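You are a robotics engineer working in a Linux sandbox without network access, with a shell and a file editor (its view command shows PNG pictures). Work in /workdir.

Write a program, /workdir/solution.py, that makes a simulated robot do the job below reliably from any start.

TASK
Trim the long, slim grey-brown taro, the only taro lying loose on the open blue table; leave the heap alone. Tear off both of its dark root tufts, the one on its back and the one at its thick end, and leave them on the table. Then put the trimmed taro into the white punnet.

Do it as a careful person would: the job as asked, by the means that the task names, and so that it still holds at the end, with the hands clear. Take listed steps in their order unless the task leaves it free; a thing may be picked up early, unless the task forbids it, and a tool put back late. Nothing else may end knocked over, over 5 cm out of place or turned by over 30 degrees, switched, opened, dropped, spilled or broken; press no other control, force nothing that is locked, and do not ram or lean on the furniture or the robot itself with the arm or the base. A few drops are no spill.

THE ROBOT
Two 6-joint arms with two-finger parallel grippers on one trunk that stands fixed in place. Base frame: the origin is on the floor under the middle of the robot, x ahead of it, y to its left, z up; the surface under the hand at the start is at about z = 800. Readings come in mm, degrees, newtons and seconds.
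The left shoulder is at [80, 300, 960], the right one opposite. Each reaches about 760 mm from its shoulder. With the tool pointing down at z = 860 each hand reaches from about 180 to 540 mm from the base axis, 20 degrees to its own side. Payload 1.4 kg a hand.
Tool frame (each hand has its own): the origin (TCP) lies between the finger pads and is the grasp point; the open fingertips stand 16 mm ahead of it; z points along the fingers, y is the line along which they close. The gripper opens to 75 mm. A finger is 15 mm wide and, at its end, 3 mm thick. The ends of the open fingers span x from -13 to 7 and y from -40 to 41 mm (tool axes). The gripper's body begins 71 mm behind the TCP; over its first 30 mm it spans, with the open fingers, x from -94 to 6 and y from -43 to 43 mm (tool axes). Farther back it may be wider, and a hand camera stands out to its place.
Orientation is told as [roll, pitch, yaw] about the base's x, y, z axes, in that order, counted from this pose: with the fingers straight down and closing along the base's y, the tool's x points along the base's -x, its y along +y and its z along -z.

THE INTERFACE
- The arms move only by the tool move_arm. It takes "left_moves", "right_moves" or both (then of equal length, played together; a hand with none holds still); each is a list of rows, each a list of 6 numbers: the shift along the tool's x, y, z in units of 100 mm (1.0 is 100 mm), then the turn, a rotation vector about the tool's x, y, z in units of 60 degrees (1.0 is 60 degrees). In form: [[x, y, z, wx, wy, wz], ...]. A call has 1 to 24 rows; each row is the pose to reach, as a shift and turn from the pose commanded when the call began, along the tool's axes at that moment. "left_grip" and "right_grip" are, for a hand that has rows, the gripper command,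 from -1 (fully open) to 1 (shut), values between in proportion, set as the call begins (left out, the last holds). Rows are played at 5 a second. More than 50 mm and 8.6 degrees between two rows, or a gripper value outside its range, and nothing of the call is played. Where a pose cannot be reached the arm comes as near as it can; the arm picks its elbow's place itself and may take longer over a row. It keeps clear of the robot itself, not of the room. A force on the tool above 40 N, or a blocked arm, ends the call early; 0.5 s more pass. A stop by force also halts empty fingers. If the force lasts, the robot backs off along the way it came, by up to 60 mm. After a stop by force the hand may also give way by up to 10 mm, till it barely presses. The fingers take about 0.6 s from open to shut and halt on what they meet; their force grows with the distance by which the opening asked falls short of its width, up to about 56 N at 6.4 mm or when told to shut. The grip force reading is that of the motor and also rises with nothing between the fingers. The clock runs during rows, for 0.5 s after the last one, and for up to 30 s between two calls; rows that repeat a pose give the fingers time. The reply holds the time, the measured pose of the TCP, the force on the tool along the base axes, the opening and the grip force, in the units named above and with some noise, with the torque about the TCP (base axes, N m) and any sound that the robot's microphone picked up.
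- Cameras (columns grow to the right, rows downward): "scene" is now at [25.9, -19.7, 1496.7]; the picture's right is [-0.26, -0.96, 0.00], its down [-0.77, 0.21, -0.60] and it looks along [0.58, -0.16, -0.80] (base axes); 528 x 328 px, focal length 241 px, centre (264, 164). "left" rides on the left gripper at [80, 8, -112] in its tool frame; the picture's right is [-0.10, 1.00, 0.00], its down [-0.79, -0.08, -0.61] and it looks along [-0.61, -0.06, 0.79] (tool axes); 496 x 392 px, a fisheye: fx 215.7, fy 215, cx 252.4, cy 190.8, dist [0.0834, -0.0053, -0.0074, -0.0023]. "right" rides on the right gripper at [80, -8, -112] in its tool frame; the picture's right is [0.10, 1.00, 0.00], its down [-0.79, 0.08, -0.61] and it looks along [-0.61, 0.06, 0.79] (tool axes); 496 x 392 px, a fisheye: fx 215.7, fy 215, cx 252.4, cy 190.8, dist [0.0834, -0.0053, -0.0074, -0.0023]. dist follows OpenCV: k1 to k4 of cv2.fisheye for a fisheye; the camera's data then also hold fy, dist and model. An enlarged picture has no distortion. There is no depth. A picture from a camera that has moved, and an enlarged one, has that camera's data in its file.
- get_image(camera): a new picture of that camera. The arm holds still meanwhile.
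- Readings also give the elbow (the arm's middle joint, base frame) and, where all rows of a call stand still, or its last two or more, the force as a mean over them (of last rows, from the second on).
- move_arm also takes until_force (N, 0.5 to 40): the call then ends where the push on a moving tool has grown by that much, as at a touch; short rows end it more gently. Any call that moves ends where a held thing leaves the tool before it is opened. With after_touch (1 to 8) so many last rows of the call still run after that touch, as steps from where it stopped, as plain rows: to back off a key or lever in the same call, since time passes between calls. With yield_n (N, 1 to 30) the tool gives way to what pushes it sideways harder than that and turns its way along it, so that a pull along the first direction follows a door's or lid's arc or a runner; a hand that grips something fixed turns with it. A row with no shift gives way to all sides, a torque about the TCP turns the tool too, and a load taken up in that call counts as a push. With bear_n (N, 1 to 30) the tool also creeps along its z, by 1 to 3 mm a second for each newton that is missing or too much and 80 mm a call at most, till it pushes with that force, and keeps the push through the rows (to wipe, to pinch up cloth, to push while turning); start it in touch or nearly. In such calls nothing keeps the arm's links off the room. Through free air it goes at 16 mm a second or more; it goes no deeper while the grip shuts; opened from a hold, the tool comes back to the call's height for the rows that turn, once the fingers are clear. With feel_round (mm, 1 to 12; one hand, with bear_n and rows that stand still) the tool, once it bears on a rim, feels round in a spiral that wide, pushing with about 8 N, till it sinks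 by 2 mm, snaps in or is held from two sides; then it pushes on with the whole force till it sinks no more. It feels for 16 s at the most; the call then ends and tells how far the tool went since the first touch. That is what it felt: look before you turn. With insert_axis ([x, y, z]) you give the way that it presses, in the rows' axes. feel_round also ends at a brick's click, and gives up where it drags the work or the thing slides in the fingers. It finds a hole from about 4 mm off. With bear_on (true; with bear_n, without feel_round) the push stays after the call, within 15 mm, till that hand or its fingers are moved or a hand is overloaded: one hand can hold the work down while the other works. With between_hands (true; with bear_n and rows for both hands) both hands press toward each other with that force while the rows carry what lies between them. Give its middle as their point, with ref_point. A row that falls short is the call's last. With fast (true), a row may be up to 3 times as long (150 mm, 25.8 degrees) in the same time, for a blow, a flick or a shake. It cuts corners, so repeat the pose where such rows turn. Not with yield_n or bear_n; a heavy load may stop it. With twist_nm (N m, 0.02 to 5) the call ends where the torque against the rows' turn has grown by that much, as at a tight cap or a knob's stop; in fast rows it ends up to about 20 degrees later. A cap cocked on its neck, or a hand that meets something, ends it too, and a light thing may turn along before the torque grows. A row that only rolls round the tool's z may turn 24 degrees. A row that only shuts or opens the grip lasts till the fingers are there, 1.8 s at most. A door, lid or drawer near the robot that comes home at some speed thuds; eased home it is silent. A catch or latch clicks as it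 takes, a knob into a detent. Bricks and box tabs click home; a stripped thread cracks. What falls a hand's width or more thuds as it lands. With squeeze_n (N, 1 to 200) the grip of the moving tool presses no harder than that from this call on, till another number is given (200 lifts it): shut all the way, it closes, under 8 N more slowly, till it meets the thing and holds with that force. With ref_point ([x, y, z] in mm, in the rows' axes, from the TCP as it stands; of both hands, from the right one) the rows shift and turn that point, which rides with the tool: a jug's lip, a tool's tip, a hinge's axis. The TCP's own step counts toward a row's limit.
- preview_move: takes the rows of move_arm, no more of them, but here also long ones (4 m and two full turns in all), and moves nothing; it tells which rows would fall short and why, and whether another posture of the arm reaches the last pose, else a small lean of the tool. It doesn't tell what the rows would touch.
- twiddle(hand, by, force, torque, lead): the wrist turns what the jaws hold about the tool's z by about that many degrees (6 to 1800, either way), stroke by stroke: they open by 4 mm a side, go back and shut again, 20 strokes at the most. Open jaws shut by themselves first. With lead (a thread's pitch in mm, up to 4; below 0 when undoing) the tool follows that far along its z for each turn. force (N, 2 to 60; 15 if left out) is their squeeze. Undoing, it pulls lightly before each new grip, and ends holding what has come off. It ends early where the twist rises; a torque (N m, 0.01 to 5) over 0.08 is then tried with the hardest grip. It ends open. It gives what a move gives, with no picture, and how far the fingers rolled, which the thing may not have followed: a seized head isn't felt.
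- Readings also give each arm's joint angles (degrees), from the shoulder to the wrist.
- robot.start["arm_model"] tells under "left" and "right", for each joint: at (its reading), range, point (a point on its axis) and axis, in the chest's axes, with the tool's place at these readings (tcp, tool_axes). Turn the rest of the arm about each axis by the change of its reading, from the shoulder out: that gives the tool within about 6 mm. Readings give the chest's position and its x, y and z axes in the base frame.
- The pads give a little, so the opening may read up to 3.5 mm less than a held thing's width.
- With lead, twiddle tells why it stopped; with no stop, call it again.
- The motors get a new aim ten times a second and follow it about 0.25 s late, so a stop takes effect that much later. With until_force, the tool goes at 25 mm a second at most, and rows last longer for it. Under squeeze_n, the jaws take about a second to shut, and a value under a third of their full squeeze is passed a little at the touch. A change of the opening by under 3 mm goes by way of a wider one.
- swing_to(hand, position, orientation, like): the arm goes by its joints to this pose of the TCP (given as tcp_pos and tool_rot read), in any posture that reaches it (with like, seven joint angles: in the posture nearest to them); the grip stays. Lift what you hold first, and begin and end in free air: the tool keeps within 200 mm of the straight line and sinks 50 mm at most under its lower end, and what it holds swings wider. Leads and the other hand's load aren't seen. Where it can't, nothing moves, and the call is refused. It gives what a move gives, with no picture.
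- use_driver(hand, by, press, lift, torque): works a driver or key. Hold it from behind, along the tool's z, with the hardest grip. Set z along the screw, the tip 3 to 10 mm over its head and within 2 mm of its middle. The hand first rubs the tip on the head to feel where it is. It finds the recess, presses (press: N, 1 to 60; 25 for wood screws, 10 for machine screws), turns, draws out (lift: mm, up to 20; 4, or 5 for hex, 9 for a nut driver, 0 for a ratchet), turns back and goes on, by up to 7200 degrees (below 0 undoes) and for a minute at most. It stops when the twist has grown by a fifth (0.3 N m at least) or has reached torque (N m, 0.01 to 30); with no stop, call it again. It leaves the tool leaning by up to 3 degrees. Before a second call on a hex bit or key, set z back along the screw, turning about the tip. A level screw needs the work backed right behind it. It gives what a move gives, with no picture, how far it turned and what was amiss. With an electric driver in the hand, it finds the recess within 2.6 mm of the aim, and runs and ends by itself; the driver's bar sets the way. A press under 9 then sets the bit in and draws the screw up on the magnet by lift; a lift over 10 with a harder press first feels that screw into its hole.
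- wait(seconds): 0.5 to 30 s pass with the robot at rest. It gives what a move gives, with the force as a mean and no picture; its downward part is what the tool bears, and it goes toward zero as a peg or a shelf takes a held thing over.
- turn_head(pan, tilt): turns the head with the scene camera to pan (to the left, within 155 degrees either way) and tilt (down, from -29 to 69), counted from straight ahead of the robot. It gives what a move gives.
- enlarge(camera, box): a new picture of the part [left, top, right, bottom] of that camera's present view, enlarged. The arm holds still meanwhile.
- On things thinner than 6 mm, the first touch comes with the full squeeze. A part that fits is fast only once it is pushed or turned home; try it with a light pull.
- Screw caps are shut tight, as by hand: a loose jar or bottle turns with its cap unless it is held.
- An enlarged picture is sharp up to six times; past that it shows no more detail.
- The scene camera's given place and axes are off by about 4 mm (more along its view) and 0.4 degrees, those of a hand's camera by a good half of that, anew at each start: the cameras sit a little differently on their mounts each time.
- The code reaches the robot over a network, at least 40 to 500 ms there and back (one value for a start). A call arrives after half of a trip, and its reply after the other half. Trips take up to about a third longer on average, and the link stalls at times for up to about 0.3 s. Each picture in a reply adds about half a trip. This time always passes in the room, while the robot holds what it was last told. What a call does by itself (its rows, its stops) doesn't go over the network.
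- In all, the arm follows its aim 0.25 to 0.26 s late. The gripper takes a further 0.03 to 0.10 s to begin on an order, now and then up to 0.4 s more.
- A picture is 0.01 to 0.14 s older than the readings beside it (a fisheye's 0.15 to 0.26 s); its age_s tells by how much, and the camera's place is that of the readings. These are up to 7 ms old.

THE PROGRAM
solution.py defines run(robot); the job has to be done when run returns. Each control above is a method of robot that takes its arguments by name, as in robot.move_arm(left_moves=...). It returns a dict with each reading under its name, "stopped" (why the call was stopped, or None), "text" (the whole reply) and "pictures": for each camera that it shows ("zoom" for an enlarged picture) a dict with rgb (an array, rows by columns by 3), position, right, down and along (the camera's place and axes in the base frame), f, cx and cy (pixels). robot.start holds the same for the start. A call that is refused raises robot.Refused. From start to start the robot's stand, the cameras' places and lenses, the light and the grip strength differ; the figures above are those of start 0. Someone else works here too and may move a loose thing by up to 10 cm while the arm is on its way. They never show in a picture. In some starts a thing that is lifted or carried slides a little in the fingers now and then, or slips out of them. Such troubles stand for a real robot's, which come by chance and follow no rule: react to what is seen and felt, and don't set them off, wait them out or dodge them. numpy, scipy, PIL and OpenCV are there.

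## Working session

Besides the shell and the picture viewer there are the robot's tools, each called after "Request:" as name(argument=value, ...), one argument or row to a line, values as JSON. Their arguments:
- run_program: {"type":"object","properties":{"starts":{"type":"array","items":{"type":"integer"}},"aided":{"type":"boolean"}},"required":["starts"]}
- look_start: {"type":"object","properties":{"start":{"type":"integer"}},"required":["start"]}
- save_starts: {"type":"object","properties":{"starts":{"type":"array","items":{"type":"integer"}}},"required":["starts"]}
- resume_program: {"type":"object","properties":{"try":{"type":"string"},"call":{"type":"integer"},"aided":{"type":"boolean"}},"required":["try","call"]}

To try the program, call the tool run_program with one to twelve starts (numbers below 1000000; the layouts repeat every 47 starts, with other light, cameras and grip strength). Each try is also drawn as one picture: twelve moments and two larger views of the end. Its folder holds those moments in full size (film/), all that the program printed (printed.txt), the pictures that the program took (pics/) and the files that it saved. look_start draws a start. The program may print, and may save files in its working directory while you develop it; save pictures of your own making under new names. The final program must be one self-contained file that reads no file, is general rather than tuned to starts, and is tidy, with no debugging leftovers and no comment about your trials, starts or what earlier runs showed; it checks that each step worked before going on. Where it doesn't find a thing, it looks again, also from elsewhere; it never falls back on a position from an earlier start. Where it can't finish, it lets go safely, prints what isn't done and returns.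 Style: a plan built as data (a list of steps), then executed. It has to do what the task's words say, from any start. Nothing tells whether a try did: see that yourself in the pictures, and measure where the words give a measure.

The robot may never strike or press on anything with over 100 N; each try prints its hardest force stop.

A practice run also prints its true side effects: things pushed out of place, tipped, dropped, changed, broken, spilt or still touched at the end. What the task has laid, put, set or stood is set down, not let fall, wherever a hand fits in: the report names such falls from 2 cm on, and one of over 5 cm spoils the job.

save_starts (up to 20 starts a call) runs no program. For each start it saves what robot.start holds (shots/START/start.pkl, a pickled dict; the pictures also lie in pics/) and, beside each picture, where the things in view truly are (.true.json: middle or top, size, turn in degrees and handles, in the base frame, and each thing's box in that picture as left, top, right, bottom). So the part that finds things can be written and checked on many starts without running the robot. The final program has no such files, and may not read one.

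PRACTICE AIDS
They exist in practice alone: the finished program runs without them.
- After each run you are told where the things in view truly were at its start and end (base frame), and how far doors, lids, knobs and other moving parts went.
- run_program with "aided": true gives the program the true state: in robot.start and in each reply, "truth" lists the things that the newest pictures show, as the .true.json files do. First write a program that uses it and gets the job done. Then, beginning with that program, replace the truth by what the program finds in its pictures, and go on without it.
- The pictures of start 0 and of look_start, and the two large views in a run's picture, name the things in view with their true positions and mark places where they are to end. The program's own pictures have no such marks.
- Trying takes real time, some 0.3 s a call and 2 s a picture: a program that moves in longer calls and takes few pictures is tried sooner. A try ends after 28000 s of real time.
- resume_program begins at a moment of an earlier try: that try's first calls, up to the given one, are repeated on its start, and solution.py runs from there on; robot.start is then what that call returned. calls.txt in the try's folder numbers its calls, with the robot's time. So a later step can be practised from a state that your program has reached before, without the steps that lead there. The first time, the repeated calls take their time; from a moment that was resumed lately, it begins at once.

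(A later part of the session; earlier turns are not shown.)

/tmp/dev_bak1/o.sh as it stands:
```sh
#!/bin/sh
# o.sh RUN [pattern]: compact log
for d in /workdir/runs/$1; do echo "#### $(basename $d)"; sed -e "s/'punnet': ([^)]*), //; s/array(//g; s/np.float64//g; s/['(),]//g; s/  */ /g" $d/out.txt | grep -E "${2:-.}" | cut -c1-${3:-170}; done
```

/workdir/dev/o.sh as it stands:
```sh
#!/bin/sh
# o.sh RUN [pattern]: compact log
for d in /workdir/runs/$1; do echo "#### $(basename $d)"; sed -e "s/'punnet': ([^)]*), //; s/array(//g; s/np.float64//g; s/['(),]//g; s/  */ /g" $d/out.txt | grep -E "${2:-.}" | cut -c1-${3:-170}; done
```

```bash
cd /workdir; cat dev/p4_things.py; cat dev/dbg.py
```

```text
# ------------------------------------------------------------------ the things

def blobs(mask, smallest):
    """The connected parts of mask that have at least smallest pixels."""
    count, labels, stats, _ = cv2.connectedComponentsWithStats(mask.astype(np.uint8))
    return [labels == i for i in range(1, count) if stats[i, cv2.CC_STAT_AREA] >= smallest]


def morph(mask, operation, radius):
    return cv2.morphologyEx(mask.astype(np.uint8), operation, disc(radius)) > 0


def pixels_of(mask):
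    return np.argwhere(mask)[:, ::-1].astype(np.float32)


def find_lumps(view, bluest, smallest, largest, bare_around):
    """Places of the dark things on the open table whose outline covers so many square millimetres."""
    blueness, brightness = view.tones(0.9)
    places = []
    for part in blobs((blueness < bluest) & (brightness < 115), 8):
        place = view.on_level(pixels_of(part).mean(0), TABLE_Z + 12)
        scale = view.scale(place)
        if smallest < part.sum() / scale ** 2 < largest and np.linalg.norm(place[:2]) < 850:
            around = morph(part, cv2.MORPH_DILATE, 20 * scale) & ~morph(part, cv2.MORPH_DILATE, 6 * scale)
            dark = np.percentile(brightness[part], 35) < 0.6 * np.percentile(brightness[around], 75)
            if dark and (blueness[around] > 0.1).mean() > bare_around:
                places.append(place)
    return places


class Patch(View):
    """The surroundings of a point at a fixed scale, with maps of what is brown and of root fibres."""

    SCALE, RADIUS, FIBROUS = 2.5, 60, 0.3

    def __init__(self, view, point):
        sight = point - view.pose.p
        right = unit(np.cross(view.pose.R[:, 1], sight))
        half = int(self.SCALE * self.RADIUS)
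        super().__init__({"rgb": np.zeros((2 * half, 2 * half, 3)), "f": self.SCALE * np.linalg.norm(sight),
                          "cx": half, "cy": half, "right": right, "down": np.cross(unit(sight), right),
                          "along": unit(sight), "position": view.pose.p})
        source = view.project(self.pose.p + 100 * self.rays(self.pixels()))
        self.rgb = sample(blur(view.rgb, max(0.3, 0.4 * view.scale(point) / self.SCALE)), source)
        shown = morph(sample(np.ones(view.rgb.shape[:2]), source) > 0.99, cv2.MORPH_ERODE, 5)
        self.brown = morph(self.tones()[0] < -0.25, cv2.MORPH_OPEN, 1)
        shade = blur(np.log(self.rgb[..., :2].mean(2) + 6), 0.5)
        lines = cv2.morphologyEx(shade, cv2.MORPH_CLOSE, disc(3)) - cv2.morphologyEx(shade, cv2.MORPH_OPEN, disc(3))
        self.fibres = blur(np.minimum(lines, 0.8) * shown * morph(self.brown, cv2.MORPH_DILATE, 3), 5)

    @classmethod
    def take(cls, camera, point):
        return cls(camera.closeup(point, cls.RADIUS), point)

    def fibres_at(self, points):
        u, v = np.clip(np.round(self.project(points)), 0, self.size - 1).astype(int).T
        return self.fibres[v, u]

    def has_fibres(self):
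        """Whether a tuft lies at the middle."""
        return self.fibres[np.linalg.norm(self.pixels() - self.centre, axis=-1) < 12 * self.SCALE].max() > 0.2

    def skin_outline(self):
        """The outline, without tufts, of the tuber nearest to the middle, or None."""
        fibrous = self.fibres > self.FIBROUS
        filled = morph(self.brown | fibrous, cv2.MORPH_CLOSE, 2)
        parts = blobs(morph(filled, cv2.MORPH_OPEN, 4.5 * self.SCALE), 500 * self.SCALE ** 2)
        if not parts:
            return None
        solid = min(parts, key=lambda part: np.linalg.norm(pixels_of(part).mean(0) - self.centre))
        skin = blobs(morph(solid & ~fibrous, cv2.MORPH_OPEN, 6), 40 * self.SCALE ** 2)
        return cv2.convexHull(pixels_of(np.any(skin, 0)))[:, 0] if skin else None

    def clump_ray(self, point):
        """The line of sight to the middle of the fibres round point."""
        pixels = self.pixels()
        near = np.linalg.norm(pixels - self.project(point), axis=-1) < 18 * self.SCALE
        weights = near * np.clip(self.fibres - 0.7 * self.FIBROUS, 0, 0.1) + 1e-12
        return self.rays(np.tensordot(weights, pixels) / weights.sum())


def triangulate(patches, point):
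    """The middle of the clump of fibres near point."""
    for _ in range(4):
        across = [np.eye(3) - np.outer(ray, ray) for ray in (patch.clump_ray(point) for patch in patches)]
        point = point + np.linalg.solve(sum(across) + 0.001 * np.eye(3),
                                        sum(a @ (patch.pose.p - point) for a, patch in zip(across, patches)))
    return point


class Taro:
    """The tuber's body, lying level. Its frame has x towards the thick end and z up."""

    def __init__(self, frame, length, radius):
        self.frame, self.length, self.radius = frame, length, radius
        self.centre, self.axis = frame.p, frame.R[:, 0]
        self.heading = azimuth_of(self.axis)
        self.halves = np.array([length / 2, radius, radius])

    @classmethod
    def measure(cls, patch, height=None, heading=None):
        """The tuber in patch, or None. It lies on the table unless height is given; heading tells its ends apart."""
        outline = patch.skin_outline()
        if outline is None:
            return None
        radius = 20.0
        for _ in range(4):
            flat = patch.on_level(outline, height or TABLE_Z + radius)
            m = cv2.moments((flat - flat[0])[:, :2].astype(np.float32))
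            centre = flat[0] + np.array([m["m10"], m["m01"], 0]) / m["m00"]
            sight = centre - patch.pose.p
            stretch = sight[:2] / sight[2] * radius / 2  # a slanting view draws the outline out along it
            spread = np.array([[m["mu20"], m["mu11"]], [m["mu11"], m["mu02"]]]) / m["m00"]
            variances, axes = np.linalg.eigh(spread - np.outer(stretch, stretch))
            across, along = 2 * np.sqrt(np.clip(variances, 1, 1e3))
            radius = (radius + across) / 2
        x, y = axis = axes[:, 1]
        if heading is None:
            taper = m["mu30"] * x ** 3 + 3 * m["mu21"] * x * x * y + 3 * m["mu12"] * x * y * y + m["mu03"] * y ** 3
            flip = taper > 0
        else:
            flip = abs(wrapped(azimuth_of(axis) - heading)) > 90
        plausible = 12 < radius < 27 and 1.1 * radius < along < 45
        return cls(level_pose(centre, azimuth_of(axis) + 180 * flip), 2 * along, radius) if plausible else None

    def moved(self, motion):
        return Taro(motion @ self.frame, self.length, self.radius)

    def surface(self, beyond=0.0):
        return self.frame.outer(BALL * (self.halves + beyond))

    def hides(self, points, eye):
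        """Whether the body lies between points and eye."""
        start, end = self.frame.inner(points) / self.halves, self.frame.inner(eye) / self.halves
        way = unit(end - start)
        nearest = start + way * np.maximum(0, -(start * way).sum(-1, keepdims=True))
        return np.linalg.norm(nearest, axis=-1) < 0.8

    def find_tufts(self, patches):
        """The root tufts on or right beside the body that all patches show."""
        local = block(-self.halves - 14, self.halves + 14, 2)
        off_skin = np.linalg.norm(local, axis=1) * (1 - 1 / (np.linalg.norm(local / self.halves, axis=1) + 1e-6))
        points = self.frame.outer(local[(2 < off_skin) & (off_skin < 13)])
        points = points[points[:, 2] > TABLE_Z + 4]
        votes = np.min([patch.fibres_at(points) * ~self.hides(points, patch.pose.p) for patch in patches], 0)
        tufts = []
        while votes.max() > Patch.FIBROUS:
            seed = points[votes.argmax()]
            place = triangulate(patches, seed)
            votes[(np.linalg.norm(points - place, axis=1) < 24) | (np.linalg.norm(points - seed, axis=1) < 12)] = 0
            local = self.frame.inner(place)
            if all(np.linalg.norm(local - tuft.local) > 15 for tuft in tufts):
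                normal = unit(local / self.halves)
                tufts.append(Tuft("end" if normal[0] > 0.5 else "back", local, normal))
        return tufts


Tuft = namedtuple("Tuft", "kind local normal")  # its middle and the way it stands out, in the taro's frame


class Punnet:
    """The white punnet. Its frame is on the table under its middle."""

    HEIGHT, FLOOR = 55.0, 4.0

    def __init__(self, frame, halves):
        self.frame, self.halves = frame, halves
        self.centre = frame.p
        self.walls = np.vstack([self.rim(0), self.rim(8), self.rim(6, 0.7), self.rim(8, 0.4), self.rim(10, 0.1)])

    @classmethod
    def candidates(cls, view):
        """The white rectangles of about a punnet's size in view."""
        white = (blur(view.rgb, 0.6).min(2) > 165) & (view.tones(0.6)[0] < 0.2)
        found = []
        for part in blobs(white, 100):
            flat = view.on_level(cv2.convexHull(pixels_of(part))[:, 0], TABLE_Z + cls.HEIGHT)[:, :2].astype(np.float32)
            centre, size, heading = cv2.minAreaRect(flat)
            if 100 < min(size) and max(size) < 240 and cv2.contourArea(flat) > 0.9 * size[0] * size[1]:
                found.append(cls(level_pose([*centre, TABLE_Z], heading), np.array(size) / 2))
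        return found

    def rim(self, inset, level=1.0):
        x, y = self.halves - inset
        z = level * self.HEIGHT
        return self.frame.outer(wire([(x, y, z), (-x, y, z), (-x, -y, z), (x, -y, z)], 6))

    def is_hollow(self, view):
        """Whether a shaded wall shows within the far half of the rim."""
        away = (self.centre - view.pose.p) * (1, 1, 0)
        rim, wall = (np.median(sample(view.tones()[1], view.project(ring[(ring - self.centre) @ away > 0])[None]))
                     for ring in (self.rim(4), self.rim(20)))
        return wall < 0.92 * rim

    def traced(self, view):
        """The punnet where view shows it, also if it has been moved and is partly hidden; None if it is gone."""
        blueness, brightness = view.tones()
        table, white = (blueness > 0.2) & (brightness > 90), (blueness < 0.2) & (brightness > 165)
        rings = [self.frame.inner(ring[::3]) for ring in (self.rim(5), self.rim(20, 0), self.rim(-5))]

        def fit(frame, shifts):
            rim, foot, around = (view.project(frame.outer(ring) + shifts[:, None]) for ring in rings)
            scores = (sample(white, rim).mean(1) + sample(table, around).mean(1)
                      - 3 * sample(table, rim).mean(1) - 3 * sample(table, foot).mean(1))
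            return scores.max(), frame.shifted(shifts[scores.argmax()])

        unmoved, frame = fit(self.frame, np.zeros((1, 3)))
        for reach, step, angles in ((120, 6, range(-56, 57, 7)), (8, 2, range(-6, 7, 2))):
            shifts = block((-reach, -reach, 0), (reach, reach, 0), step)[::2]
            score, frame = max((fit(frame @ level_pose(np.zeros(3), angle), shifts) for angle in angles),
                               key=lambda found: found[0])
        if score < unmoved + 0.15 or np.abs(self.frame.twist_to(frame) * (1, 1, 1, 0, 0, 60)).max() < 8:
            return self
        return Punnet(frame, self.halves) if score > 0.5 else None

    def contents(self, view):
        """The places of the brown things in it, with the areas of their outlines, the largest first."""
        blueness, brightness = view.tones()
        inside = np.abs(self.frame.inner(view.on_level(view.pixels(), TABLE_Z + self.HEIGHT)))[..., :2] < self.halves
        scale = view.scale(self.centre)
        parts = blobs(inside.all(-1) & (blueness < -0.25) & (brightness < 140), 100 * scale ** 2)
        return [(view.on_level(pixels_of(part).mean(0), TABLE_Z + 22), part.sum() / scale ** 2)
                for part in sorted(parts, key=np.sum, reverse=True)]




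# ---- development harness
import pickle, time, traceback, builtins
np.set_printoptions(precision=1,suppress=True,linewidth=220)
_out=open('out.txt','w')
def log(*a): builtins.print(*a,file=_out,flush=True)
def print(*a): builtins.print(*a); log('>>',*a)
class Spy:
    def __init__(s,robot):
        s._r=robot; s.start=robot.start; s.Refused=robot.Refused; s.log=[('start',{},robot.start)]; s.notes=[]; s.T={}; s.job=None; s.tag=''
    def __getattr__(s,name):
        f=getattr(s._r,name)
        def g(**kw):
            r=f(**kw); s.log.append((name,kw,{a:b for a,b in r.items() if a!='pictures'}))
            for t in r.get('truth') or []:
                for k in ('stray','top root','side root','punnet'):
                    if k in t['name']: s.T[k.split()[0]]=(*map(int,t['centre']),int(t['yaw']),t['tilt'])
            if r.get('heard') or r.get('stopped'): log(f'   [{len(s.log)-1}]',r.get('heard') or '',r.get('stopped') or '')
            return r
        return g
SPY=None
def _wrap(cls,name,after=None,before=None):
    f=getattr(cls,name)
    def g(self,*a,**k):
        if before: before(self,*a,**k)
        r=f(self,*a,**k)
        if after: after(self,r,*a,**k)
        return r
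    setattr(cls,name,g)
def _n(): return f'   [{len(SPY.log)-1}]'
def _keep(cam,view,*a):
    J=SPY.job
    SPY.notes.append(dict(tag=SPY.tag+' '+cam.name[0],call=len(SPY.log)-1,picture={**view.picture,'rgb':np.clip(view.rgb,0,255).astype(np.uint8)},pose=(view.pose.p,view.pose.R),punnet=J and J.space.punnet and (J.space.punnet.frame.p,J.space.punnet.frame.R,J.space.punnet.halves),hands={h.side:(h.pose.p,h.pose.R,h.opening) for h in J.rig.hands} if J else None,truth=SPY.log[-1][2].get('truth')))
def _ang(R): return np.array([azimuth_of(R[:,2]),np.degrees(np.arcsin(-R[2,2]))])
_wrap(Camera,'closeup',_keep)
_wrap(Job,'__init__',lambda s,r,*a: setattr(SPY,'job',s))
_wrap(Hand,'look',lambda s,r: r or log(_n(),s.side,'LOOK FAILED',s.pose.p))
_wrap(Hand,'calibrate',lambda s,r: log(_n(),s.side,'calib',s.calibrated,s.mount.p))
_wrap(Hand,'grip',lambda s,r,o: log(_n(),s.side,'grip',round(o),'->',r,s.pose.p,_ang(s.pose.R)))
_wrap(Hand,'tug',lambda s,r,t,**k: log(_n(),'tug',s.opening,s.pose.p,s.reading('contact_force')))
_wrap(Job,'examine',lambda s,r: log(_n(),'taro',s.taro.centre,round(s.taro.heading),'L',s.left.pose.p,_ang(s.left.pose.R),s.left.opening,[(t.kind,t.local) for t in s.tufts]))
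_wrap(Job,'carry',before=lambda s,h,g,*a,**k: log(_n(),'carry',h.side,g.p,_ang(g.R)))
_wrap(Job,'note_loose_tufts',lambda s,r: log(_n(),'loose',np.round(s.space.loose_tufts).tolist()))
_wrap(Job,'choose_pinch',lambda s,r,t,*a,**k: len(a)>1 or log(_n(),'pinch',r and (r.pose.p,_ang(r.pose.R),[np.allclose(p.pose.p,r.pose.p) and np.allclose(p.pose.R,r.pose.R) for p in pinches(s.taro,t)].index(True))))
_wrap(Job,'watch_punnet',lambda s,r: r or log(_n(),'PUNNET MOVED',s.space.punnet.centre,round(azimuth_of(s.space.punnet.frame.R[:,0]))))
_wrap(Hand,'ease_grip',lambda s,r,t: log(_n(),'ease',s.opening,s.reading('gripper_force')))
MOVES=[]
_wrap(Hand,'_play',lambda s,r,c,**k: MOVES[-1].update(q1=s.q,stopped=r),lambda s,c,**k: MOVES.append(dict(side=s.side,call=len(SPY.log),q0=s.q,lag0=s.lag,cmd=np.array(c),load=s.load is not None,grip=bool(k),bias=s.bias)))
_wrap(Job,'choose_placing',lambda s,r: log(_n(),'placing',r.p,_ang(r.R),s.space.punnet.centre))
def _step(st):
    def act(job,*a):
        SPY.tag=st.name[:14]; t=time.process_time(); log(f'== {st.name} [{len(SPY.log)-1}]',SPY.T or '')
        st.action(job,*a)
        if time.process_time()-t>8: log('   cpu',round(time.process_time()-t))
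    return st._replace(action=act)
PLAN=[_step(s) for s in PLAN]
_run=run
def run(robot):
    global SPY
    SPY=Spy(robot)
    try: _run(SPY)
    except Exception: log(traceback.format_exc()); builtins.print(traceback.format_exc()[-400:])
    finally: log('END',SPY.T); pickle.dump((SPY.log,SPY.notes,MOVES),open('log.pkl','wb'))
```

```bash
cd /workdir; dev/o.sh '031_start116' '.' 190; dev/o.sh '031_start120' '.' 190
```

```text
#### 031_start116
CASE 0
== survey the table [4] {stray: 557 126 817 -90 17 top: 558 124 845 -90 17 side: 569 91 823 -90 17}
 [11] loose []
 [17] left calib True [ 78.7 9.9 -109.2]
 [19] right calib True [ 77.9 -7.3 -108. ]
== hold the taro [19] {stray: 557 126 817 -90 17 top: 558 124 845 -90 17 side: 569 91 823 -90 17}
!! fetch
 [28] left grip 0 -> 38.4 [545.2 120.3 821.5] [-63.5 37.7]
 [28] carry left [633.7 152.9 819.7] [-65. 38.]
 [31] left LOOK FAILED [628.6 155.1 820.1]
 [38] left grip 60 -> 60.5 [634. 152. 819.6] [-65.2 38. ]
 [41] left grip 75 -> 75.1 [391.6 300.8 891.7] [157.4 88.6]
>> Could not hold the taro: put.
== survey the table [41] {stray: 645 158 817 -81 17 top: 646 156 845 -81 17 side: 662 125 823 -81 17}
 [49] loose []
== hold the taro [49] {stray: 645 158 817 -81 17 top: 646 156 845 -81 17 side: 662 125 823 -81 17}
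>> Could not hold the taro: the taro is not where it was.
== survey the table [56] {stray: 645 158 817 -81 17 top: 646 156 845 -81 17 side: 662 125 823 -81 17}
 [67] loose []
== hold the taro [67] {stray: 645 158 817 -81 17 top: 646 156 845 -81 17 side: 662 125 823 -81 17}
>> Could not hold the taro: the taro is not where it was.
== survey the table [74] {stray: 645 158 817 -81 17 top: 646 156 845 -81 17 side: 662 125 823 -81 17}
 [84] loose []
== hold the taro [84] {stray: 645 158 817 -81 17 top: 646 156 845 -81 17 side: 662 125 823 -81 17}
 [95] left grip 0 -> 39.1 [633.4 151.9 819.1] [-57.9 38.2]
 [95] carry left [460.2 113.1 819.1] [-93. 38.]
 [103] left grip 61 -> 60.9 [460.8 112.5 818.5] [-92.8 37.9]
 [106] left grip 75 -> 75.1 [394.4 300.1 892.5] [158.8 88.8]
 [115] loose []
 [129] left grip 0 -> 36.0 [463.3 120.5 822.9] [-107.5 56. ]
 [132] taro [461. 111.8 819.6] -116 L [463.6 120.2 822.9] [-107.5 56. ] 36.0 [back [-2.4 -0. 24. ] end [21.7 12.9 -4.6]]
== present the tufts [132] {stray: 474 119 817 -110 17 top: 475 117 845 -110 17 side: 472 83 822 -110 17}
== tear off the back tuft [133] {stray: 474 119 817 -110 17 top: 475 117 845 -110 17 side: 472 83 822 -110 17}
 [133] pinch [458.2 106.1 848.4] [64.1 27. ] 0
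 [134] right grip 40 -> 40.1 [ 387.4 -301.4 884.3] [-147.3 87. ]
 [144] right grip 0 -> 22.1 [458.9 105.8 847.4] [63.6 27.1]
 [145] pop 
 [145] tug 22.4 [455.9 107.1 853.3] [3.7 2.8 -3.9]
 [146] tug 22.4 [453.7 104.8 864.2] [0.7 1.3 -1.9]
 [147] ease 21.1 4.7
 [154] right grip 45 -> 45.2 [438.3 -60.9 822.5] [60.1 50.3]
== check the back [155] {stray: 474 120 818 -110 18 top: 447 -67 807 -99 0 side: 472 83 823 -110 18}
 [158] taro [460.2 111.9 820.3] -114 L [463.4 120.3 823.6] [-107.5 56.1] 36.0 [end [25.4 12.2 1.6]]
 [159] loose [[440.0 -60.0 810.0]]
== present the end tuft [159] {stray: 474 120 818 -110 18 top: 447 -67 807 -99 0 side: 472 83 823 -110 18}
== tear off the end tuft [160] {stray: 474 120 818 -110 18 top: 447 -67 807 -99 0 side: 472 83 823 -110 18}
 [160] pinch [463.2 67.4 821.7] [97.6 40. ] 0
 [161] right grip 40 -> 39.4 [431. -74.1 878.8] [60.2 50.1]
 [173] pop 
 [173] right grip 0 -> 0.0 [465.4 65.1 819.2] [97.1 40.2]
 [174] tug 0.0 [462.1 56.4 820.9] [2.0 0.0 -1.0]
 [175] tug 0.0 [464.3 45.5 826.5] [-2.4 -1.0 -0.2]
 [176] ease 0.0 42.4
== check the thick end [179] {stray: 473 123 818 -109 18 top: 447 -67 807 -99 0 side: 501 99 811 -89 94}
 [182] taro [459.8 114.7 819.9] -114 L [462.8 123.1 823.3] [-108. 56.7] 35.7 [back [ 3.8 31.9 -9.2]]
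 [182] carry left [462.2 38.7 822.9] [-102.5 56.7]
 [190] taro [459.4 27.7 819.7] -109 L [461.8 36.3 823.1] [-101.8 56.5] 35.7 []
 [191] loose [[430.0 -67.0 812.0]]
== let go of the taro [191] {stray: 473 34 817 -104 17 top: 447 -67 807 -99 0 side: 501 106 806 75 92}
 [192] left grip 70 -> 69.7 [463. 36.1 822.9] [-101.3 56.4]
== pick the taro up [196] {stray: 464 35 817 -111 23 top: 447 -67 807 -99 0 side: 501 106 806 75 92}
 [198] right grip 75 -> 74.8 [ 498.8 -101.9 847.4] [60.1 50.1]
 [212] right grip 0 -> 35.4 [448.4 25.8 820.2] [66.6 45.2]
== put the taro into the punnet [212] {stray: 463 36 817 -112 24 top: 447 -67 807 -99 0 side: 501 106 806 75 92}
 [213] placing [675.1 -79.6 826.4] [11.8 40.2] [668.3 -81. 800. ]
 [218] right LOOK FAILED [673.1 -79.8 890. ]
 [222] right grip 53 -> 53.0 [672.3 -80.3 823.6] [11.6 41. ]
== check the result [223] {stray: 695 -78 821 -167 23 top: 447 -67 807 -99 0 side: 501 106 806 75 92}
 [224] right grip 75 -> 75.1 [675.3 -80.5 898.6] [11.6 40.4]
 [226] left grip 75 -> 74.8 [393.7 299.3 889.5] [-169.6 89.1]
 [236] loose [[483.0 101.0 812.0] [429.0 -67.0 812.0]]
>> The trimmed taro is in the punnet; tufts seen on the table: 2 of 2.
END {stray: 695 -78 821 -167 23 top: 447 -67 807 -99 0 side: 501 106 806 75 92}
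#### 031_start120
CASE 4
== survey the table [4] {stray: 507 176 817 -90 17 top: 508 174 845 -90 17 side: 519 141 823 -90 17}
 [11] loose []
 [17] left calib True [ 81.3 10.2 -110.8]
 [19] right calib True [ 79.2 -7. -111.9]
== hold the taro [19] {stray: 507 176 817 -90 17 top: 508 174 845 -90 17 side: 519 141 823 -90 17}
!! fetch
 [29] left grip 0 -> 39.8 [508.1 174.9 820.3] [-65.4 55.4]
 [29] carry left [470.4 272.3 820.7] [-100. 55.]
 [35] left grip 62 -> 61.6 [472. 273.3 819.8] [-99.9 55.4]
 [38] left grip 75 -> 74.9 [397.2 300.9 888.1] [-62.6 89.6]
>> Could not hold the taro: put.
== survey the table [38] {stray: 476 276 817 -122 17 top: 475 274 845 -122 17 side: 467 240 823 -122 17}
 [50] loose []
== hold the taro [50] {stray: 476 276 817 -122 17 top: 475 274 845 -122 17 side: 467 240 823 -122 17}
 [60] left grip 0 -> 37.8 [470.9 269.1 820.4] [66.7 55. ]
 [60] carry left [419.3 147.8 822.4] [72. 55.]
 [66] left grip 59 -> 58.9 [421.8 146. 823.4] [71.1 55.3]
 [69] left grip 75 -> 74.9 [396.3 299.6 884.9] [-100.6 89.6]
 [75] loose []
 [84] left grip 0 -> 34.7 [417.5 158.6 820. ] [-121.1 55.8]
 [87] taro [413.3 151. 816.6] -123 L [417.2 158.3 819.8] [-121.2 55.8] 34.7 [back [ -0.3 -12.3 17.9] end [27.2 9.9 7.9]]
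== present the tufts [87] {stray: 414 154 817 -121 24 top: 401 156 842 -121 24 side: 405 119 824 -121 24}
== tear off the back tuft [88] {stray: 414 154 817 -121 24 top: 401 156 842 -121 24 side: 405 119 824 -121 24}
 [88] pinch [396.1 152.1 838.4] [40.9 21.9] 0
 [89] right grip 40 -> 40.2 [ 399.2 -299.2 883.6] [-73.2 89.6]
 [97] right grip 0 -> 29.2 [395. 153. 837.9] [40.9 22. ]
 [98] tug 28.1 [392.2 153.9 840.4] [1.5 2.9 -0.3]
 [99] pop 
 [99] tug 20.3 [385.1 155. 847.6] [1.0 1.9 -4.6]
 [100] tug 20.3 [378.5 156.8 856.6] [0.4 0.9 -2.9]
 [101] ease 20.7 7.3
 [108] right grip 45 -> 44.5 [397.4 -22.7 823.4] [60.2 50.2]
== check the back [109] {stray: 411 153 817 -121 27 top: 398 -29 807 -115 0 side: 403 117 825 -121 27}
 [112] taro [410.4 149.8 817.2] -123 L [415.1 156.8 820.5] [-122.1 55.8] 34.3 [end [26.5 10.3 8.7]]
 [113] loose [[400.0 -20.0 810.0]]
== present the end tuft [113] {stray: 411 153 817 -121 27 top: 398 -29 807 -115 0 side: 403 117 825 -121 27}
 [114] carry left [422.7 158. 820. ] [-106.6 55.8]
 [122] taro [421.3 149.1 817.3] -108 L [423.8 157. 820.5] [-105.6 55.3] 34.3 [end [26.7 9.9 9.4]]
== tear off the end tuft [122] {stray: 421 152 817 -106 27 top: 398 -29 807 -115 0 side: 423 116 826 -106 27}
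 [122] pinch [424.6 104.3 826.5] [96.9 40. ] 0
 [123] right grip 40 -> 40.6 [388.6 -37.8 878. ] [60.1 50.2]
 [139] pop 
 [139] right grip 0 -> 0.0 [425.7 99.3 823. ] [96.5 40.7]
 [140] tug 0.0 [423.9 93.4 824.9] [5.6 3.7 -2.1]
 [141] tug 0.0 [425.8 83.3 830.2] [7.9 5.3 -2.6]
 [142] ease 0.0 35.0
== check the thick end [145] {stray: 421 155 817 -105 27 top: 398 -29 807 -115 0 side: 421 118 815 -107 14}
 [148] taro [421.3 151. 817.3] -103 L [423.6 160.1 820.5] [-105.5 55.1] 34.3 [end [28.2 7.5 -1.2]]
 [148] carry left [463. 118.9 820. ] [-110.1 55.1]
 [155] taro [462.2 109.2 817.4] -113 L [465.5 117. 820.5] [-109.1 55.2] 34.3 [back [ 22.2 -28.2 -3.4]]
 [156] loose [[394.0 -26.0 812.0]]
>> Could not check the thick end: the end tuft is still on the taro.
== survey the table [156] {stray: 463 112 817 -110 28 top: 398 -29 807 -115 0 side: 428 98 807 -122 88}
 [157] right grip 40 -> 40.2 [476.9 -22.7 847.2] [60. 50.3]
 [160] right grip 75 -> 74.9 [ 392.4 -300.5 884.4] [-138.5 89.5]
 [161] left grip 56 -> 56.2 [464.7 116.8 820.2] [-109.4 55. ]
 [164] left grip 75 -> 74.9 [398.2 298.4 884. ] [-26.8 89.5]
 [171] loose [[394.0 -26.0 812.0]]
== hold the taro [171] {stray: 464 110 817 -109 23 top: 398 -29 807 -115 0 side: 428 98 807 -122 88}
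 [187] left grip 0 -> 34.3 [464.8 116.5 821.1] [-113.5 55.4]
 [190] taro [460.8 108.6 818.2] -111 L [464.9 116.9 821.4] [-113.3 55.4] 34.3 []
== present the tufts [190] {stray: 461 111 817 -109 25 top: 398 -29 807 -115 0 side: 422 98 807 -123 88}
== tear off the back tuft [191] {stray: 461 111 817 -109 25 top: 398 -29 807 -115 0 side: 422 98 807 -123 88}
== check the back [191] {stray: 461 111 817 -109 25 top: 398 -29 807 -115 0 side: 422 98 807 -123 88}
== present the end tuft [191] {stray: 461 111 817 -109 25 top: 398 -29 807 -115 0 side: 422 98 807 -123 88}
== tear off the end tuft [192] {stray: 461 111 817 -109 25 top: 398 -29 807 -115 0 side: 422 98 807 -123 88}
== check the thick end [192] {stray: 461 111 817 -109 25 top: 398 -29 807 -115 0 side: 422 98 807 -123 88}
== let go of the taro [192] {stray: 461 111 817 -109 25 top: 398 -29 807 -115 0 side: 422 98 807 -123 88}
 [193] left grip 70 -> 70.6 [464.5 116.9 821.1] [-113.3 55.5]
>> Could not let go of the taro: the taro is not bare yet.
== survey the table [196] {stray: 462 111 817 -108 23 top: 398 -29 807 -115 0 side: 422 98 807 -123 88}
 [198] left grip 75 -> 74.9 [398.3 298.1 884.2] [-37.6 89.8]
 [205] loose [[394.0 -26.0 812.0]]
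== hold the taro [205] {stray: 462 111 817 -108 23 top: 398 -29 807 -115 0 side: 422 98 807 -123 88}
 [220] left grip 0 -> 34.3 [464.2 117.9 822.5] [-111.8 55.7]
 [223] taro [459.7 109. 818.9] -111 L [464. 117.9 822.2] [-111.8 55.8] 34.3 []
== present the tufts [223] {stray: 460 111 817 -108 25 top: 398 -29 807 -115 0 side: 422 98 807 -123 88}
== tear off the back tuft [224] {stray: 460 111 817 -108 25 top: 398 -29 807 -115 0 side: 422 98 807 -123 88}
== check the back [224] {stray: 460 111 817 -108 25 top: 398 -29 807 -115 0 side: 422 98 807 -123 88}
== present the end tuft [224] {stray: 460 111 817 -108 25 top: 398 -29 807 -115 0 side: 422 98 807 -123 88}
== tear off the end tuft [225] {stray: 460 111 817 -108 25 top: 398 -29 807 -115 0 side: 422 98 807 -123 88}
== check the thick end [225] {stray: 460 111 817 -108 25 top: 398 -29 807 -115 0 side: 422 98 807 -123 88}
== let go of the taro [225] {stray: 460 111 817 -108 25 top: 398 -29 807 -115 0 side: 422 98 807 -123 88}
 [226] left grip 70 -> 70.2 [464. 117.7 822.3] [-111.7 55.9]
>> Could not let go of the taro: the taro is not bare yet.
== survey the table [229] {stray: 461 111 817 -108 23 top: 398 -29 807 -115 0 side: 422 98 807 -123 88}
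 [231] left grip 75 -> 74.9 [397.8 300. 883.1] [-9.2 89.5]
 [238] loose [[394.0 -26.0 812.0]]
== hold the taro [238] {stray: 461 111 817 -108 23 top: 398 -29 807 -115 0 side: 422 98 807 -123 88}
 [252] left grip 0 -> 34.7 [463.2 117.6 822.9] [-111.3 55.8]
 [255] taro [459.2 109.2 819.4] -111 L [463.7 118.1 822.6] [-111.2 55.8] 34.7 []
== present the tufts [255] {stray: 460 112 817 -108 24 top: 398 -29 807 -115 0 side: 422 98 807 -123 88}
== tear off the back tuft [256] {stray: 460 112 817 -108 24 top: 398 -29 807 -115 0 side: 422 98 807 -123 88}
== check the back [256] {stray: 460 112 817 -108 24 top: 398 -29 807 -115 0 side: 422 98 807 -123 88}
== present the end tuft [256] {stray: 460 112 817 -108 24 top: 398 -29 807 -115 0 side: 422 98 807 -123 88}
== tear off the end tuft [257] {stray: 460 112 817 -108 24 top: 398 -29 807 -115 0 side: 422 98 807 -123 88}
== check the thick end [257] {stray: 460 112 817 -108 24 top: 398 -29 807 -115 0 side: 422 98 807 -123 88}
== let go of the taro [257] {stray: 460 112 817 -108 24 top: 398 -29 807 -115 0 side: 422 98 807 -123 88}
 [258] left grip 70 -> 69.4 [463.7 118. 822.6] [-111.2 55.8]
== pick the taro up [262] {stray: 460 111 817 -107 23 top: 398 -29 807 -115 0 side: 422 98 807 -123 88}
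 [264] right grip 75 -> 74.9 [ 392.4 -300.6 884.3] [-138.6 89.5]
 [278] right grip 0 -> 35.1 [458.7 107.1 822.8] [69.7 45.3]
== put the taro into the punnet [278] {stray: 461 111 817 -108 24 top: 398 -29 807 -115 0 side: 422 98 807 -123 88}
 [279] placing [641.9 -24.4 826.5] [17.4 45.3] [635. -26.5 800. ]
 [293] right grip 53 -> 53.0 [638.3 -26.5 827. ] [17. 45.7]
== check the result [294] {stray: 645 -29 821 -160 23 top: 398 -29 807 -115 0 side: 422 98 807 -123 88}
 [295] right grip 75 -> 74.9 [637.7 -26.6 889.2] [17.1 46.5]
 [297] left grip 75 -> 74.5 [397.1 300. 884.8] [15.4 89.5]
 [303] loose [[420.0 100.0 812.0] [394.0 -26.0 812.0]]
>> The trimmed taro is in the punnet; tufts seen on the table: 2 of 2.
END {stray: 645 -29 821 -160 23 top: 398 -29 807 -115 0 side: 422 98 807 -123 88}
```

```bash
cd /workdir; for r in 026 027 028 029 030 031; do for d in runs/${r}_*; do [ -f $d/out.txt ] || continue; echo -n "$(basename $d) "; awk '/== tear off the end/{f=1;next} /^==/{f=0} f' $d/out.txt | grep -E "pinch|grip 0|pop|tug" | sed -e "s/array(//g; s/['(),]//g; s/  */ /g" | awk '/pinch/{printf "P%s %s %s %s %s|", $3,$4,$5,$6,$7} /grip 0/{printf " G %s at %s %s %s|",$6,$7,$8,$9} /pop/{printf " pop"} /tug/{printf " t%s",$3}'; echo; done; done
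```

```text
026_start116 P[466.2 24.8 821.5] [101.5 40.| pop G 20.7 at [466.6 25.2 821.4]| t20.7 t20.7
026_start117 P[447.3 25.2 821.7] [104. 40.]| pop G 20.5 at [446.1 24.5 822.1]| t20.5 t20.5
026_start118 P[463.8 64.9 821.2] [97.5 40.| pop G 19.4 at [463.2 63.5 820.3]| t19.4 t19.4
026_start119 P[439.4 23.2 821.6] [95. 40.]| pop G 20.4 at [437.5 23. 821.8]| t20.4 t20.4
026_start120 P[430.7 105.1 820.5] [107.4 40.| pop G 19.1 at [429.9 104. 819.1]| t19.1 t19.1
026_start121 P[405.9 64.4 823. ] [103.4| pop G 20.6 at [406. 65.4 822.9]| t20.6 t20.6
026_start122 P[504.1 59.2 825. ] [103.5|P[489.3 61.2 824.9] [94.2 40.| G 20.5 at [489.8 61.7 823.9]| pop t20.2 t20.2
026_start123 P[465.2 23.2 821.3] [103.9 40.| pop G 20.7 at [464.5 22.5 822.5]| t20.7 t20.7
026_start124 P[442.6 24.6 822.1] [95.2 40.| pop G 20.5 at [442.6 24.5 822.6]| t20.5 t20.5
026_start125 P[429.4 104.7 824.5] [103.1 40.| pop G 20.2 at [429.2 104.5 822.| t20.2 t20.0
026_start126 P[431.3 65.7 821.7] [105.1 40.| pop G 18.6 at [431.7 65.4 822.1]| t18.6 t18.6
026_start157 P[471.2 24.8 822.7] [102.7 40.| pop G 19.1 at [471.4 23.8 821.7]| t19.1 t19.1
027_start117 
027_start122 
027_start123 
028_start119 P[402.3 17.7 823. ] [104.5| pop G 19.2 at [402.6 18.1 822.8]| t19.2 t19.2
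028_start122 P[486.7 62.8 822.3] [103.9 40.| pop G 20.9 at [486. 62.7 820.9]| t20.9
028_start123 P[466.3 -16.8 824.5] [102.5 40.| pop G 20.7 at [466.9 -16.3 825.5]| t20.7 t20.7
029_start116 P[465.4 20.5 823.4] [107.4 40.| pop G 0.0 at [465.9 16.9 819.6]| t0.0 t0.0
029_start117 P[442.5 -19.7 823.2] [104.9 40.| G 20.5 at [442.4 -20.5 822.7]| pop t20.5 t20.2
029_start118 P[457. 23.6 824.8] [99. 40.]| pop G 18.6 at [457.2 23.7 824.4]| t18.6 t18.6
029_start119 P[414.1 61.4 821.5] [91.7 40.| pop G 20.7 at [414.3 62.2 822.| t20.7 t20.7
029_start120 P[441.1 104.5 820.6] [96. 40.]| pop G 20.7 at [442.2 105.6 821.2]| t20.7 t20.7
029_start121 
030_start116 
030_start117 P[446.2 24.1 822.3] [104. 40.]| pop G 20.5 at [445. 24. 820.5]| t19.4 t19.2
030_start120 
030_start121 
031_start116 P[463.2 67.4 821.7] [97.6 40.| pop G 0.0 at [465.4 65.1 819.2]| t0.0 t0.0
031_start120 P[424.6 104.3 826.5] [96.9 40.| pop G 0.0 at [425.7 99.3 823.| t0.0 t0.0
031_start121 P[385.9 103.8 822.4] [104.5 40.| pop G 20.6 at [385.8 102.3 823.2]| t21.1 t21.1
```

```bash
cd /workdir; cat dev/p1_geometry.py dev/p2_pictures.py
```

```text
"""Tear the two root tufts off the loose taro, leave them on the table and put the taro into the punnet.

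The left hand holds the taro down while the right one pinches each tuft off; the right one then packs it.
Lengths are in millimetres and angles in degrees, except for joint angles and rotation vectors (radians).
"""
import itertools
from collections import namedtuple

import cv2
import numpy as np
from scipy.optimize import least_squares
from scipy.spatial import cKDTree
from scipy.spatial.transform import Rotation

TABLE_Z = 800.0
UP = np.array([0.0, 0.0, 1.0])


class Trouble(Exception):
    """A step did not work out."""


# ------------------------------------------------------------------ geometry

def unit(v):
    return v / (np.linalg.norm(v, axis=-1, keepdims=True) + 1e-12)


def turn(vector):
    """Rotation matrix of a rotation vector in radians."""
    return cv2.Rodrigues(np.asarray(vector, float))[0]


def turn_of(matrix):
    return Rotation.from_matrix(matrix).as_rotvec()


def tool_axes(azimuth, slope, roll=0.0):
    """Axes of a tool that points towards azimuth and by slope below the level (degrees)."""
    return Rotation.from_euler("ZYZ", [azimuth, slope + 90, roll], degrees=True).as_matrix()


def azimuth_of(v):
    return np.degrees(np.arctan2(v[1], v[0]))


def wrapped(angle):
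    return (angle + 180) % 360 - 180


def wire(corners, spacing):
    """Points along a closed polygon."""
    corners = np.array(corners, float)
    return np.vstack([np.linspace(a, b, int(np.linalg.norm(b - a) / spacing) + 1, endpoint=False)
                      for a, b in zip(corners, np.roll(corners, -1, 0))])


def block(low, high, spacing):
    """Points that fill a box."""
    return np.array(list(itertools.product(*(np.linspace(a, b, int((b - a) / spacing) + 2) for a, b in zip(low, high)))))


def ranked(*options):
    """All combinations of the options, those nearest to the first value of each coming first."""
    best = [option[0] for option in options]
    return sorted(itertools.product(*options), key=lambda choice: np.abs(np.subtract(choice, best)).sum())


BALL = unit(block([-1] * 3, [1] * 3, 0.7))


class Pose:
    """A place p and axes R in the base frame."""

    def __init__(self, p, R):
        self.p, self.R = np.array(p, float), np.array(R, float)

    def __matmul__(self, other):
        return Pose(self.outer(other.p), self.R @ other.R)

    def inverse(self):
        return Pose(-self.p @ self.R, self.R.T)

    def outer(self, points):
        return np.asarray(points) @ self.R.T + self.p

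    def inner(self, points):
        return (np.asarray(points) - self.p) @ self.R

    def shifted(self, shift):
        return Pose(self.p + shift, self.R)

    def raised(self, height):
        return self.shifted(height * UP)

    def backed(self, distance):
        return self.shifted(-distance * self.R[:, 2])

    def nudged(self, twist):
        return Pose(self.p + twist[:3], turn(twist[3:]) @ self.R)

    def twist_to(self, other):
        return np.r_[other.p - self.p, turn_of(other.R @ self.R.T)]


def level_pose(place, heading):
    return Pose(place, turn(np.radians(heading) * UP))


STAYING = level_pose(np.zeros(3), 0)


class Chain:
    """Forward and inverse kinematics of one arm."""

    def __init__(self, start, side):
        model = start["arm_model"][side]
        chest = Pose(start["chest position"], np.transpose(start["chest axes"]))
        self.joints = real = [i for i, (low, high) in enumerate(model["range"]) if high > low]
        self.home = np.radians(model["at"])[real]
        self.low, self.high = np.radians(model["range"])[real].T
        self.points = chest.outer(np.array(model["point"])[real])
        self.axes = unit(np.array(model["axis"])[real] @ chest.R.T)
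        self.tool = chest @ Pose(model["tcp"], turn(turn_of(np.transpose(model["tool_axes"]))))

    def forward(self, q):
        """The tool's pose, its Jacobian and the joints' places."""
        R, t = np.eye(3), np.zeros(3)
        points, axes = np.empty((6, 3)), np.empty((6, 3))
        for i in range(6):
            points[i], axes[i] = R @ self.points[i] + t, R @ self.axes[i]
            R = R @ turn(self.axes[i] * (q[i] - self.home[i]))
            t = points[i] - R @ self.points[i]
        pose = Pose(t, R) @ self.tool
        return pose, np.vstack([np.cross(axes, pose.p - points).T, axes.T]), points

    def solve(self, goal, q, bounded=True):
        """Joint angles near q that reach goal, or None."""
        weight = np.array([1, 1, 1, 150, 150, 150.0])
        for _ in range(30):
            pose, jacobian, _ = self.forward(q)
            error, jacobian = weight * pose.twist_to(goal), weight[:, None] * jacobian
            if np.linalg.norm(error) < 0.03:
                return q
            step = np.linalg.solve(jacobian.T @ jacobian + 30 * np.eye(6), jacobian.T @ error)
            moved = q + step * min(1.0, 0.5 / np.abs(step).max())
            moved = np.clip(moved, self.low, self.high) if bounded else moved
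            if np.abs(moved - q).max() < 1e-5:
                break
            q = moved
        return None if bounded else q

    def margin(self, q):
        """Degrees left to the nearest joint stop; an elbow that is nearly straight counts as being near one."""
        return min(np.degrees(np.minimum(q - self.low, self.high - q).min()), (np.degrees(q[2]) - 15) / 6)


# ------------------------------------------------------------------ pictures

def blur(image, sigma):
    return cv2.GaussianBlur(np.asarray(image, np.float32), (0, 0), sigma)


def sample(image, pixels):
    pixels = np.clip(pixels, -1e4, 1e4).astype(np.float32)
    return cv2.remap(np.asarray(image, np.float32), pixels[..., 0], pixels[..., 1], cv2.INTER_LINEAR)


def disc(radius):
    return cv2.getStructuringElement(cv2.MORPH_ELLIPSE, (2 * int(round(radius)) + 1,) * 2)


class View:
    """A picture with its camera; pose overrides the camera's place as read."""

    ANGLES = np.linspace(0, 1.45, 300)

    def __init__(self, picture, pose=None):
        self.picture, self.rgb = picture, np.asarray(picture["rgb"])
        axes = np.transpose([picture["right"], picture["down"], picture["along"]])
        self.pose = pose or Pose(picture["position"], turn(turn_of(axes)))
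        self.focal = np.array([picture["f"], picture.get("fy", picture["f"])])
        self.centre = np.array([picture["cx"], picture["cy"]]) - 0.5
        self.fisheye = picture["dist"] if picture.get("model") == "fisheye" else None
        self.size = np.array(self.rgb.shape[1::-1])

    def _bend(self, angle):
        return angle * np.polyval([*self.fisheye[::-1], 1.0], angle ** 2)

    def project(self, points):
        local = self.pose.inner(points)
        if self.fisheye is None:
            return self.centre + self.focal * local[..., :2] / np.maximum(local[..., 2:], 1e-3)
        angle = np.arctan2(np.linalg.norm(local[..., :2], axis=-1, keepdims=True), local[..., 2:])
        return self.centre + self.focal * unit(local[..., :2]) * self._bend(np.minimum(angle, self.ANGLES[-1]))

    def rays(self, pixels):
        flat = (np.asarray(pixels, float) - self.centre) / self.focal
        radius = np.linalg.norm(flat, axis=-1, keepdims=True)
        if self.fisheye is None:
            angle = np.arctan(radius)
        else:
            angle = np.interp(radius, self._bend(self.ANGLES), self.ANGLES)
        return np.concatenate([unit(flat) * np.sin(angle), np.cos(angle)], -1) @ self.pose.R.T

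    def on_level(self, pixels, z):
        rays = self.rays(pixels)
        return self.pose.p + rays * (z - self.pose.p[2]) / np.minimum(rays[..., 2:], -1e-3)

    def pixels(self):
        return np.dstack(np.meshgrid(*map(np.arange, self.size))).astype(float)

    def scale(self, point):
        """Pixels per millimetre across the line of sight at point."""
        across = unit(np.cross(point - self.pose.p, self.pose.R[:, 1]))
        return float(np.linalg.norm(self.project(point + across) - self.project(point)))

    def box(self, points):
        """The part of the picture that holds points, as enlarge takes it."""
        pixels = self.project(points)
        low = np.clip(pixels.min(0), 0, self.size - 16)
        high = np.clip(pixels.max(0), low + 16, self.size)
        return [int(x) for x in (*low, *high)]

    def tones(self, sigma=0.8):
        """Blueness (log of blue over red) and brightness."""
        rgb = blur(self.rgb, sigma) + 4
        return np.log(rgb[..., 2] / rgb[..., 0]), rgb.mean(2)

    def bare_table(self):
        """Blueness, and the mask of what is well lit table top."""
        blueness, brightness = self.tones()
        blue = blueness > 0.3
        lit = brightness > 0.5 * (np.median(brightness[blue]) if blue.any() else 255)
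        return blueness, lit & (blur(blue & lit, 6) > 0.15)


class Camera:
    """One of the robot's cameras, with its colours and brightness balanced on the table top."""

    def __init__(self, robot, name):
        self.robot, self.name, self.gains = robot, name, np.ones(3, np.float32)
        self.view = self.picture()
        x, y, _ = np.moveaxis(self.view.on_level(self.view.pixels(), TABLE_Z), -1, 0)
        blueness, brightness = (tone[(400 < x) & (x < 750) & (abs(y) < 450)] for tone in self.view.tones())
        lit = brightness > 0.6 * np.percentile(brightness, 75)
        cast = np.percentile(blueness[lit], 90) - 0.65
        self.gains = (np.exp([cast / 2, 0, -cast / 2]) * 160 / np.median(brightness[lit])).astype(np.float32)
        self.view = self._balanced(self.view.picture, self.view.pose)

    def _balanced(self, picture, pose):
        return View({**picture, "rgb": np.asarray(picture["rgb"]) * self.gains}, pose)

    def picture(self, pose=None):
        """A new picture; it becomes the present view."""
        self.view = self._balanced(self.robot.get_image(camera=self.name)["pictures"][self.name], pose)
        return self.view

    def closeup(self, point, radius):
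        """An enlarged picture of the ball round point, for a camera that has not moved since its present view."""
        sight = np.asarray(point, float) - self.view.pose.p
        across = unit(np.cross(sight, self.view.pose.R[:, 1]))
        along = unit(np.cross(sight, across))
        box = self.view.box(point + radius * np.array([across, -across, along, -along]))
        return self._balanced(self.robot.enlarge(camera=self.name, box=box)["pictures"]["zoom"], self.view.pose)


class TableMap:
    """The stains of the table top as the head sees them; hand cameras are placed against it."""

    CORNER, CELL, SHAPE = np.array([200.0, -500.0]), 1.25, (880, 560)
    ROUNDS = ((20, 40, 20, 5.0), (16, 10, 16, 2.0), (14, 4, 12, 1.0))  # patch, reach, spacing, tolerance

    def __init__(self):
        self.blueness = np.zeros(self.SHAPE, np.float32)
        self.known = np.zeros(self.SHAPE, bool)

    def add(self, view):
        xy = self.CORNER + self.CELL * np.dstack(np.meshgrid(*map(np.arange, self.SHAPE[::-1])))
        pixels = view.project(np.dstack([xy, np.full(self.SHAPE, TABLE_Z)]))
        blueness, bare = view.bare_table()
        new = (sample(bare, pixels) > 0.99) & ~self.known
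        self.blueness[new] = sample(blueness, pixels)[new]
        self.known |= new

    def _render(self, view):
        pixels = view.pixels()
        cells = (view.on_level(pixels, TABLE_Z)[..., :2] - self.CORNER) / self.CELL
        return sample(self.blueness, cells), (sample(self.known, cells) > 0.9) & (view.rays(pixels)[..., 2] < -0.15)

    @staticmethod
    def _detail(image, mask):
        fine, coarse = (blur(image * mask, s) / (blur(mask, s) + 1e-3) for s in (1.2, 8))
        return (fine - coarse) * mask

    @staticmethod
    def _match(expected, seen, usable, half, reach, spacing):
        """Pairs of pixels that show the same patch of table."""
        seen = np.pad(seen, reach)
        pairs = []
        for y, x in itertools.product(*(range(half, n - half, spacing) for n in expected.shape)):
            patch = np.s_[y - half:y + half + 1, x - half:x + half + 1]
            if usable[patch].mean() < 0.9 or expected[patch].std() < 0.015:
                continue
            window = seen[y - half:y + half + 1 + 2 * reach, x - half:x + half + 1 + 2 * reach]
            score = cv2.matchTemplate(window, expected[patch], cv2.TM_CCOEFF_NORMED)
            _, best, _, (i, j) = cv2.minMaxLoc(score)
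            if best > 0.55 and 0 < i < 2 * reach and 0 < j < 2 * reach:
                di, dj = (0.5 * (a - c) / min(a - 2 * b + c, -1e-6)
                          for a, b, c in (score[j, i - 1:i + 2], score[j - 1:j + 2, i]))
                pairs.append([(x, y), (x + i - reach + di, y + j - reach + dj)])
        return np.array(pairs).reshape(-1, 2, 2)

    def locate(self, view):
        """The camera's true pose, or None if too little of the table is recognised."""
        blueness, bare = view.bare_table()
        seen = self._detail(blueness, bare)
        for half, reach, spacing, tolerance in self.ROUNDS:
            rendered, known = self._render(view)
            pairs = self._match(self._detail(rendered, known), seen, known & bare, half, reach, spacing)
            if len(pairs) < 10:
                return None
            points = view.on_level(pairs[:, 0], TABLE_Z)

            def misses(twist):
                return View(view.picture, view.pose.nudged(twist)).project(points) - pairs[:, 1]

            def cost(twist):
                return np.r_[misses(twist).ravel() / tolerance, twist[:3] / 15, twist[3:] / 0.1]

            twist = np.zeros(6)
            for width in (2.4, 0.6):
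                twist = least_squares(cost, twist, loss="cauchy", f_scale=width, x_scale=[1] * 3 + [0.01] * 3).x
            agreeing = np.linalg.norm(misses(twist), axis=1) < 1.5
            view = View(view.picture, view.pose.nudged(twist))
        return view.pose if agreeing.sum() >= max(25, 0.4 * len(agreeing)) else None


def find_fingertip(view, expected):
    """The pixel of the apex of the dark finger that should end at the point expected, or None."""
    scale, (u, v) = view.scale(expected), view.project(expected)
    left, top = int(u - 14 * scale), int(v - 12 * scale)
    if min(left, top) < 0:
        return None
    window = view.tones()[1][top:int(v + 20 * scale), left:int(u + 14 * scale)]
    dark = window < (0.65 * np.percentile(window, 8) + 0.35 * np.percentile(window, 70))
    dark = cv2.morphologyEx(dark.astype(np.uint8), cv2.MORPH_OPEN, disc(0.4 * scale))
    _, labels = cv2.connectedComponents(dark)
    if not labels[-1].any():
        return None
    rows, columns = np.nonzero(labels == np.bincount(labels[-1][labels[-1] > 0]).argmax())
    apex = np.array([columns[rows <= rows.min() + 0.6 * scale].mean() + left, rows.min() + top])
    return apex if np.linalg.norm(apex - (u, v)) < 9 * scale else None
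```

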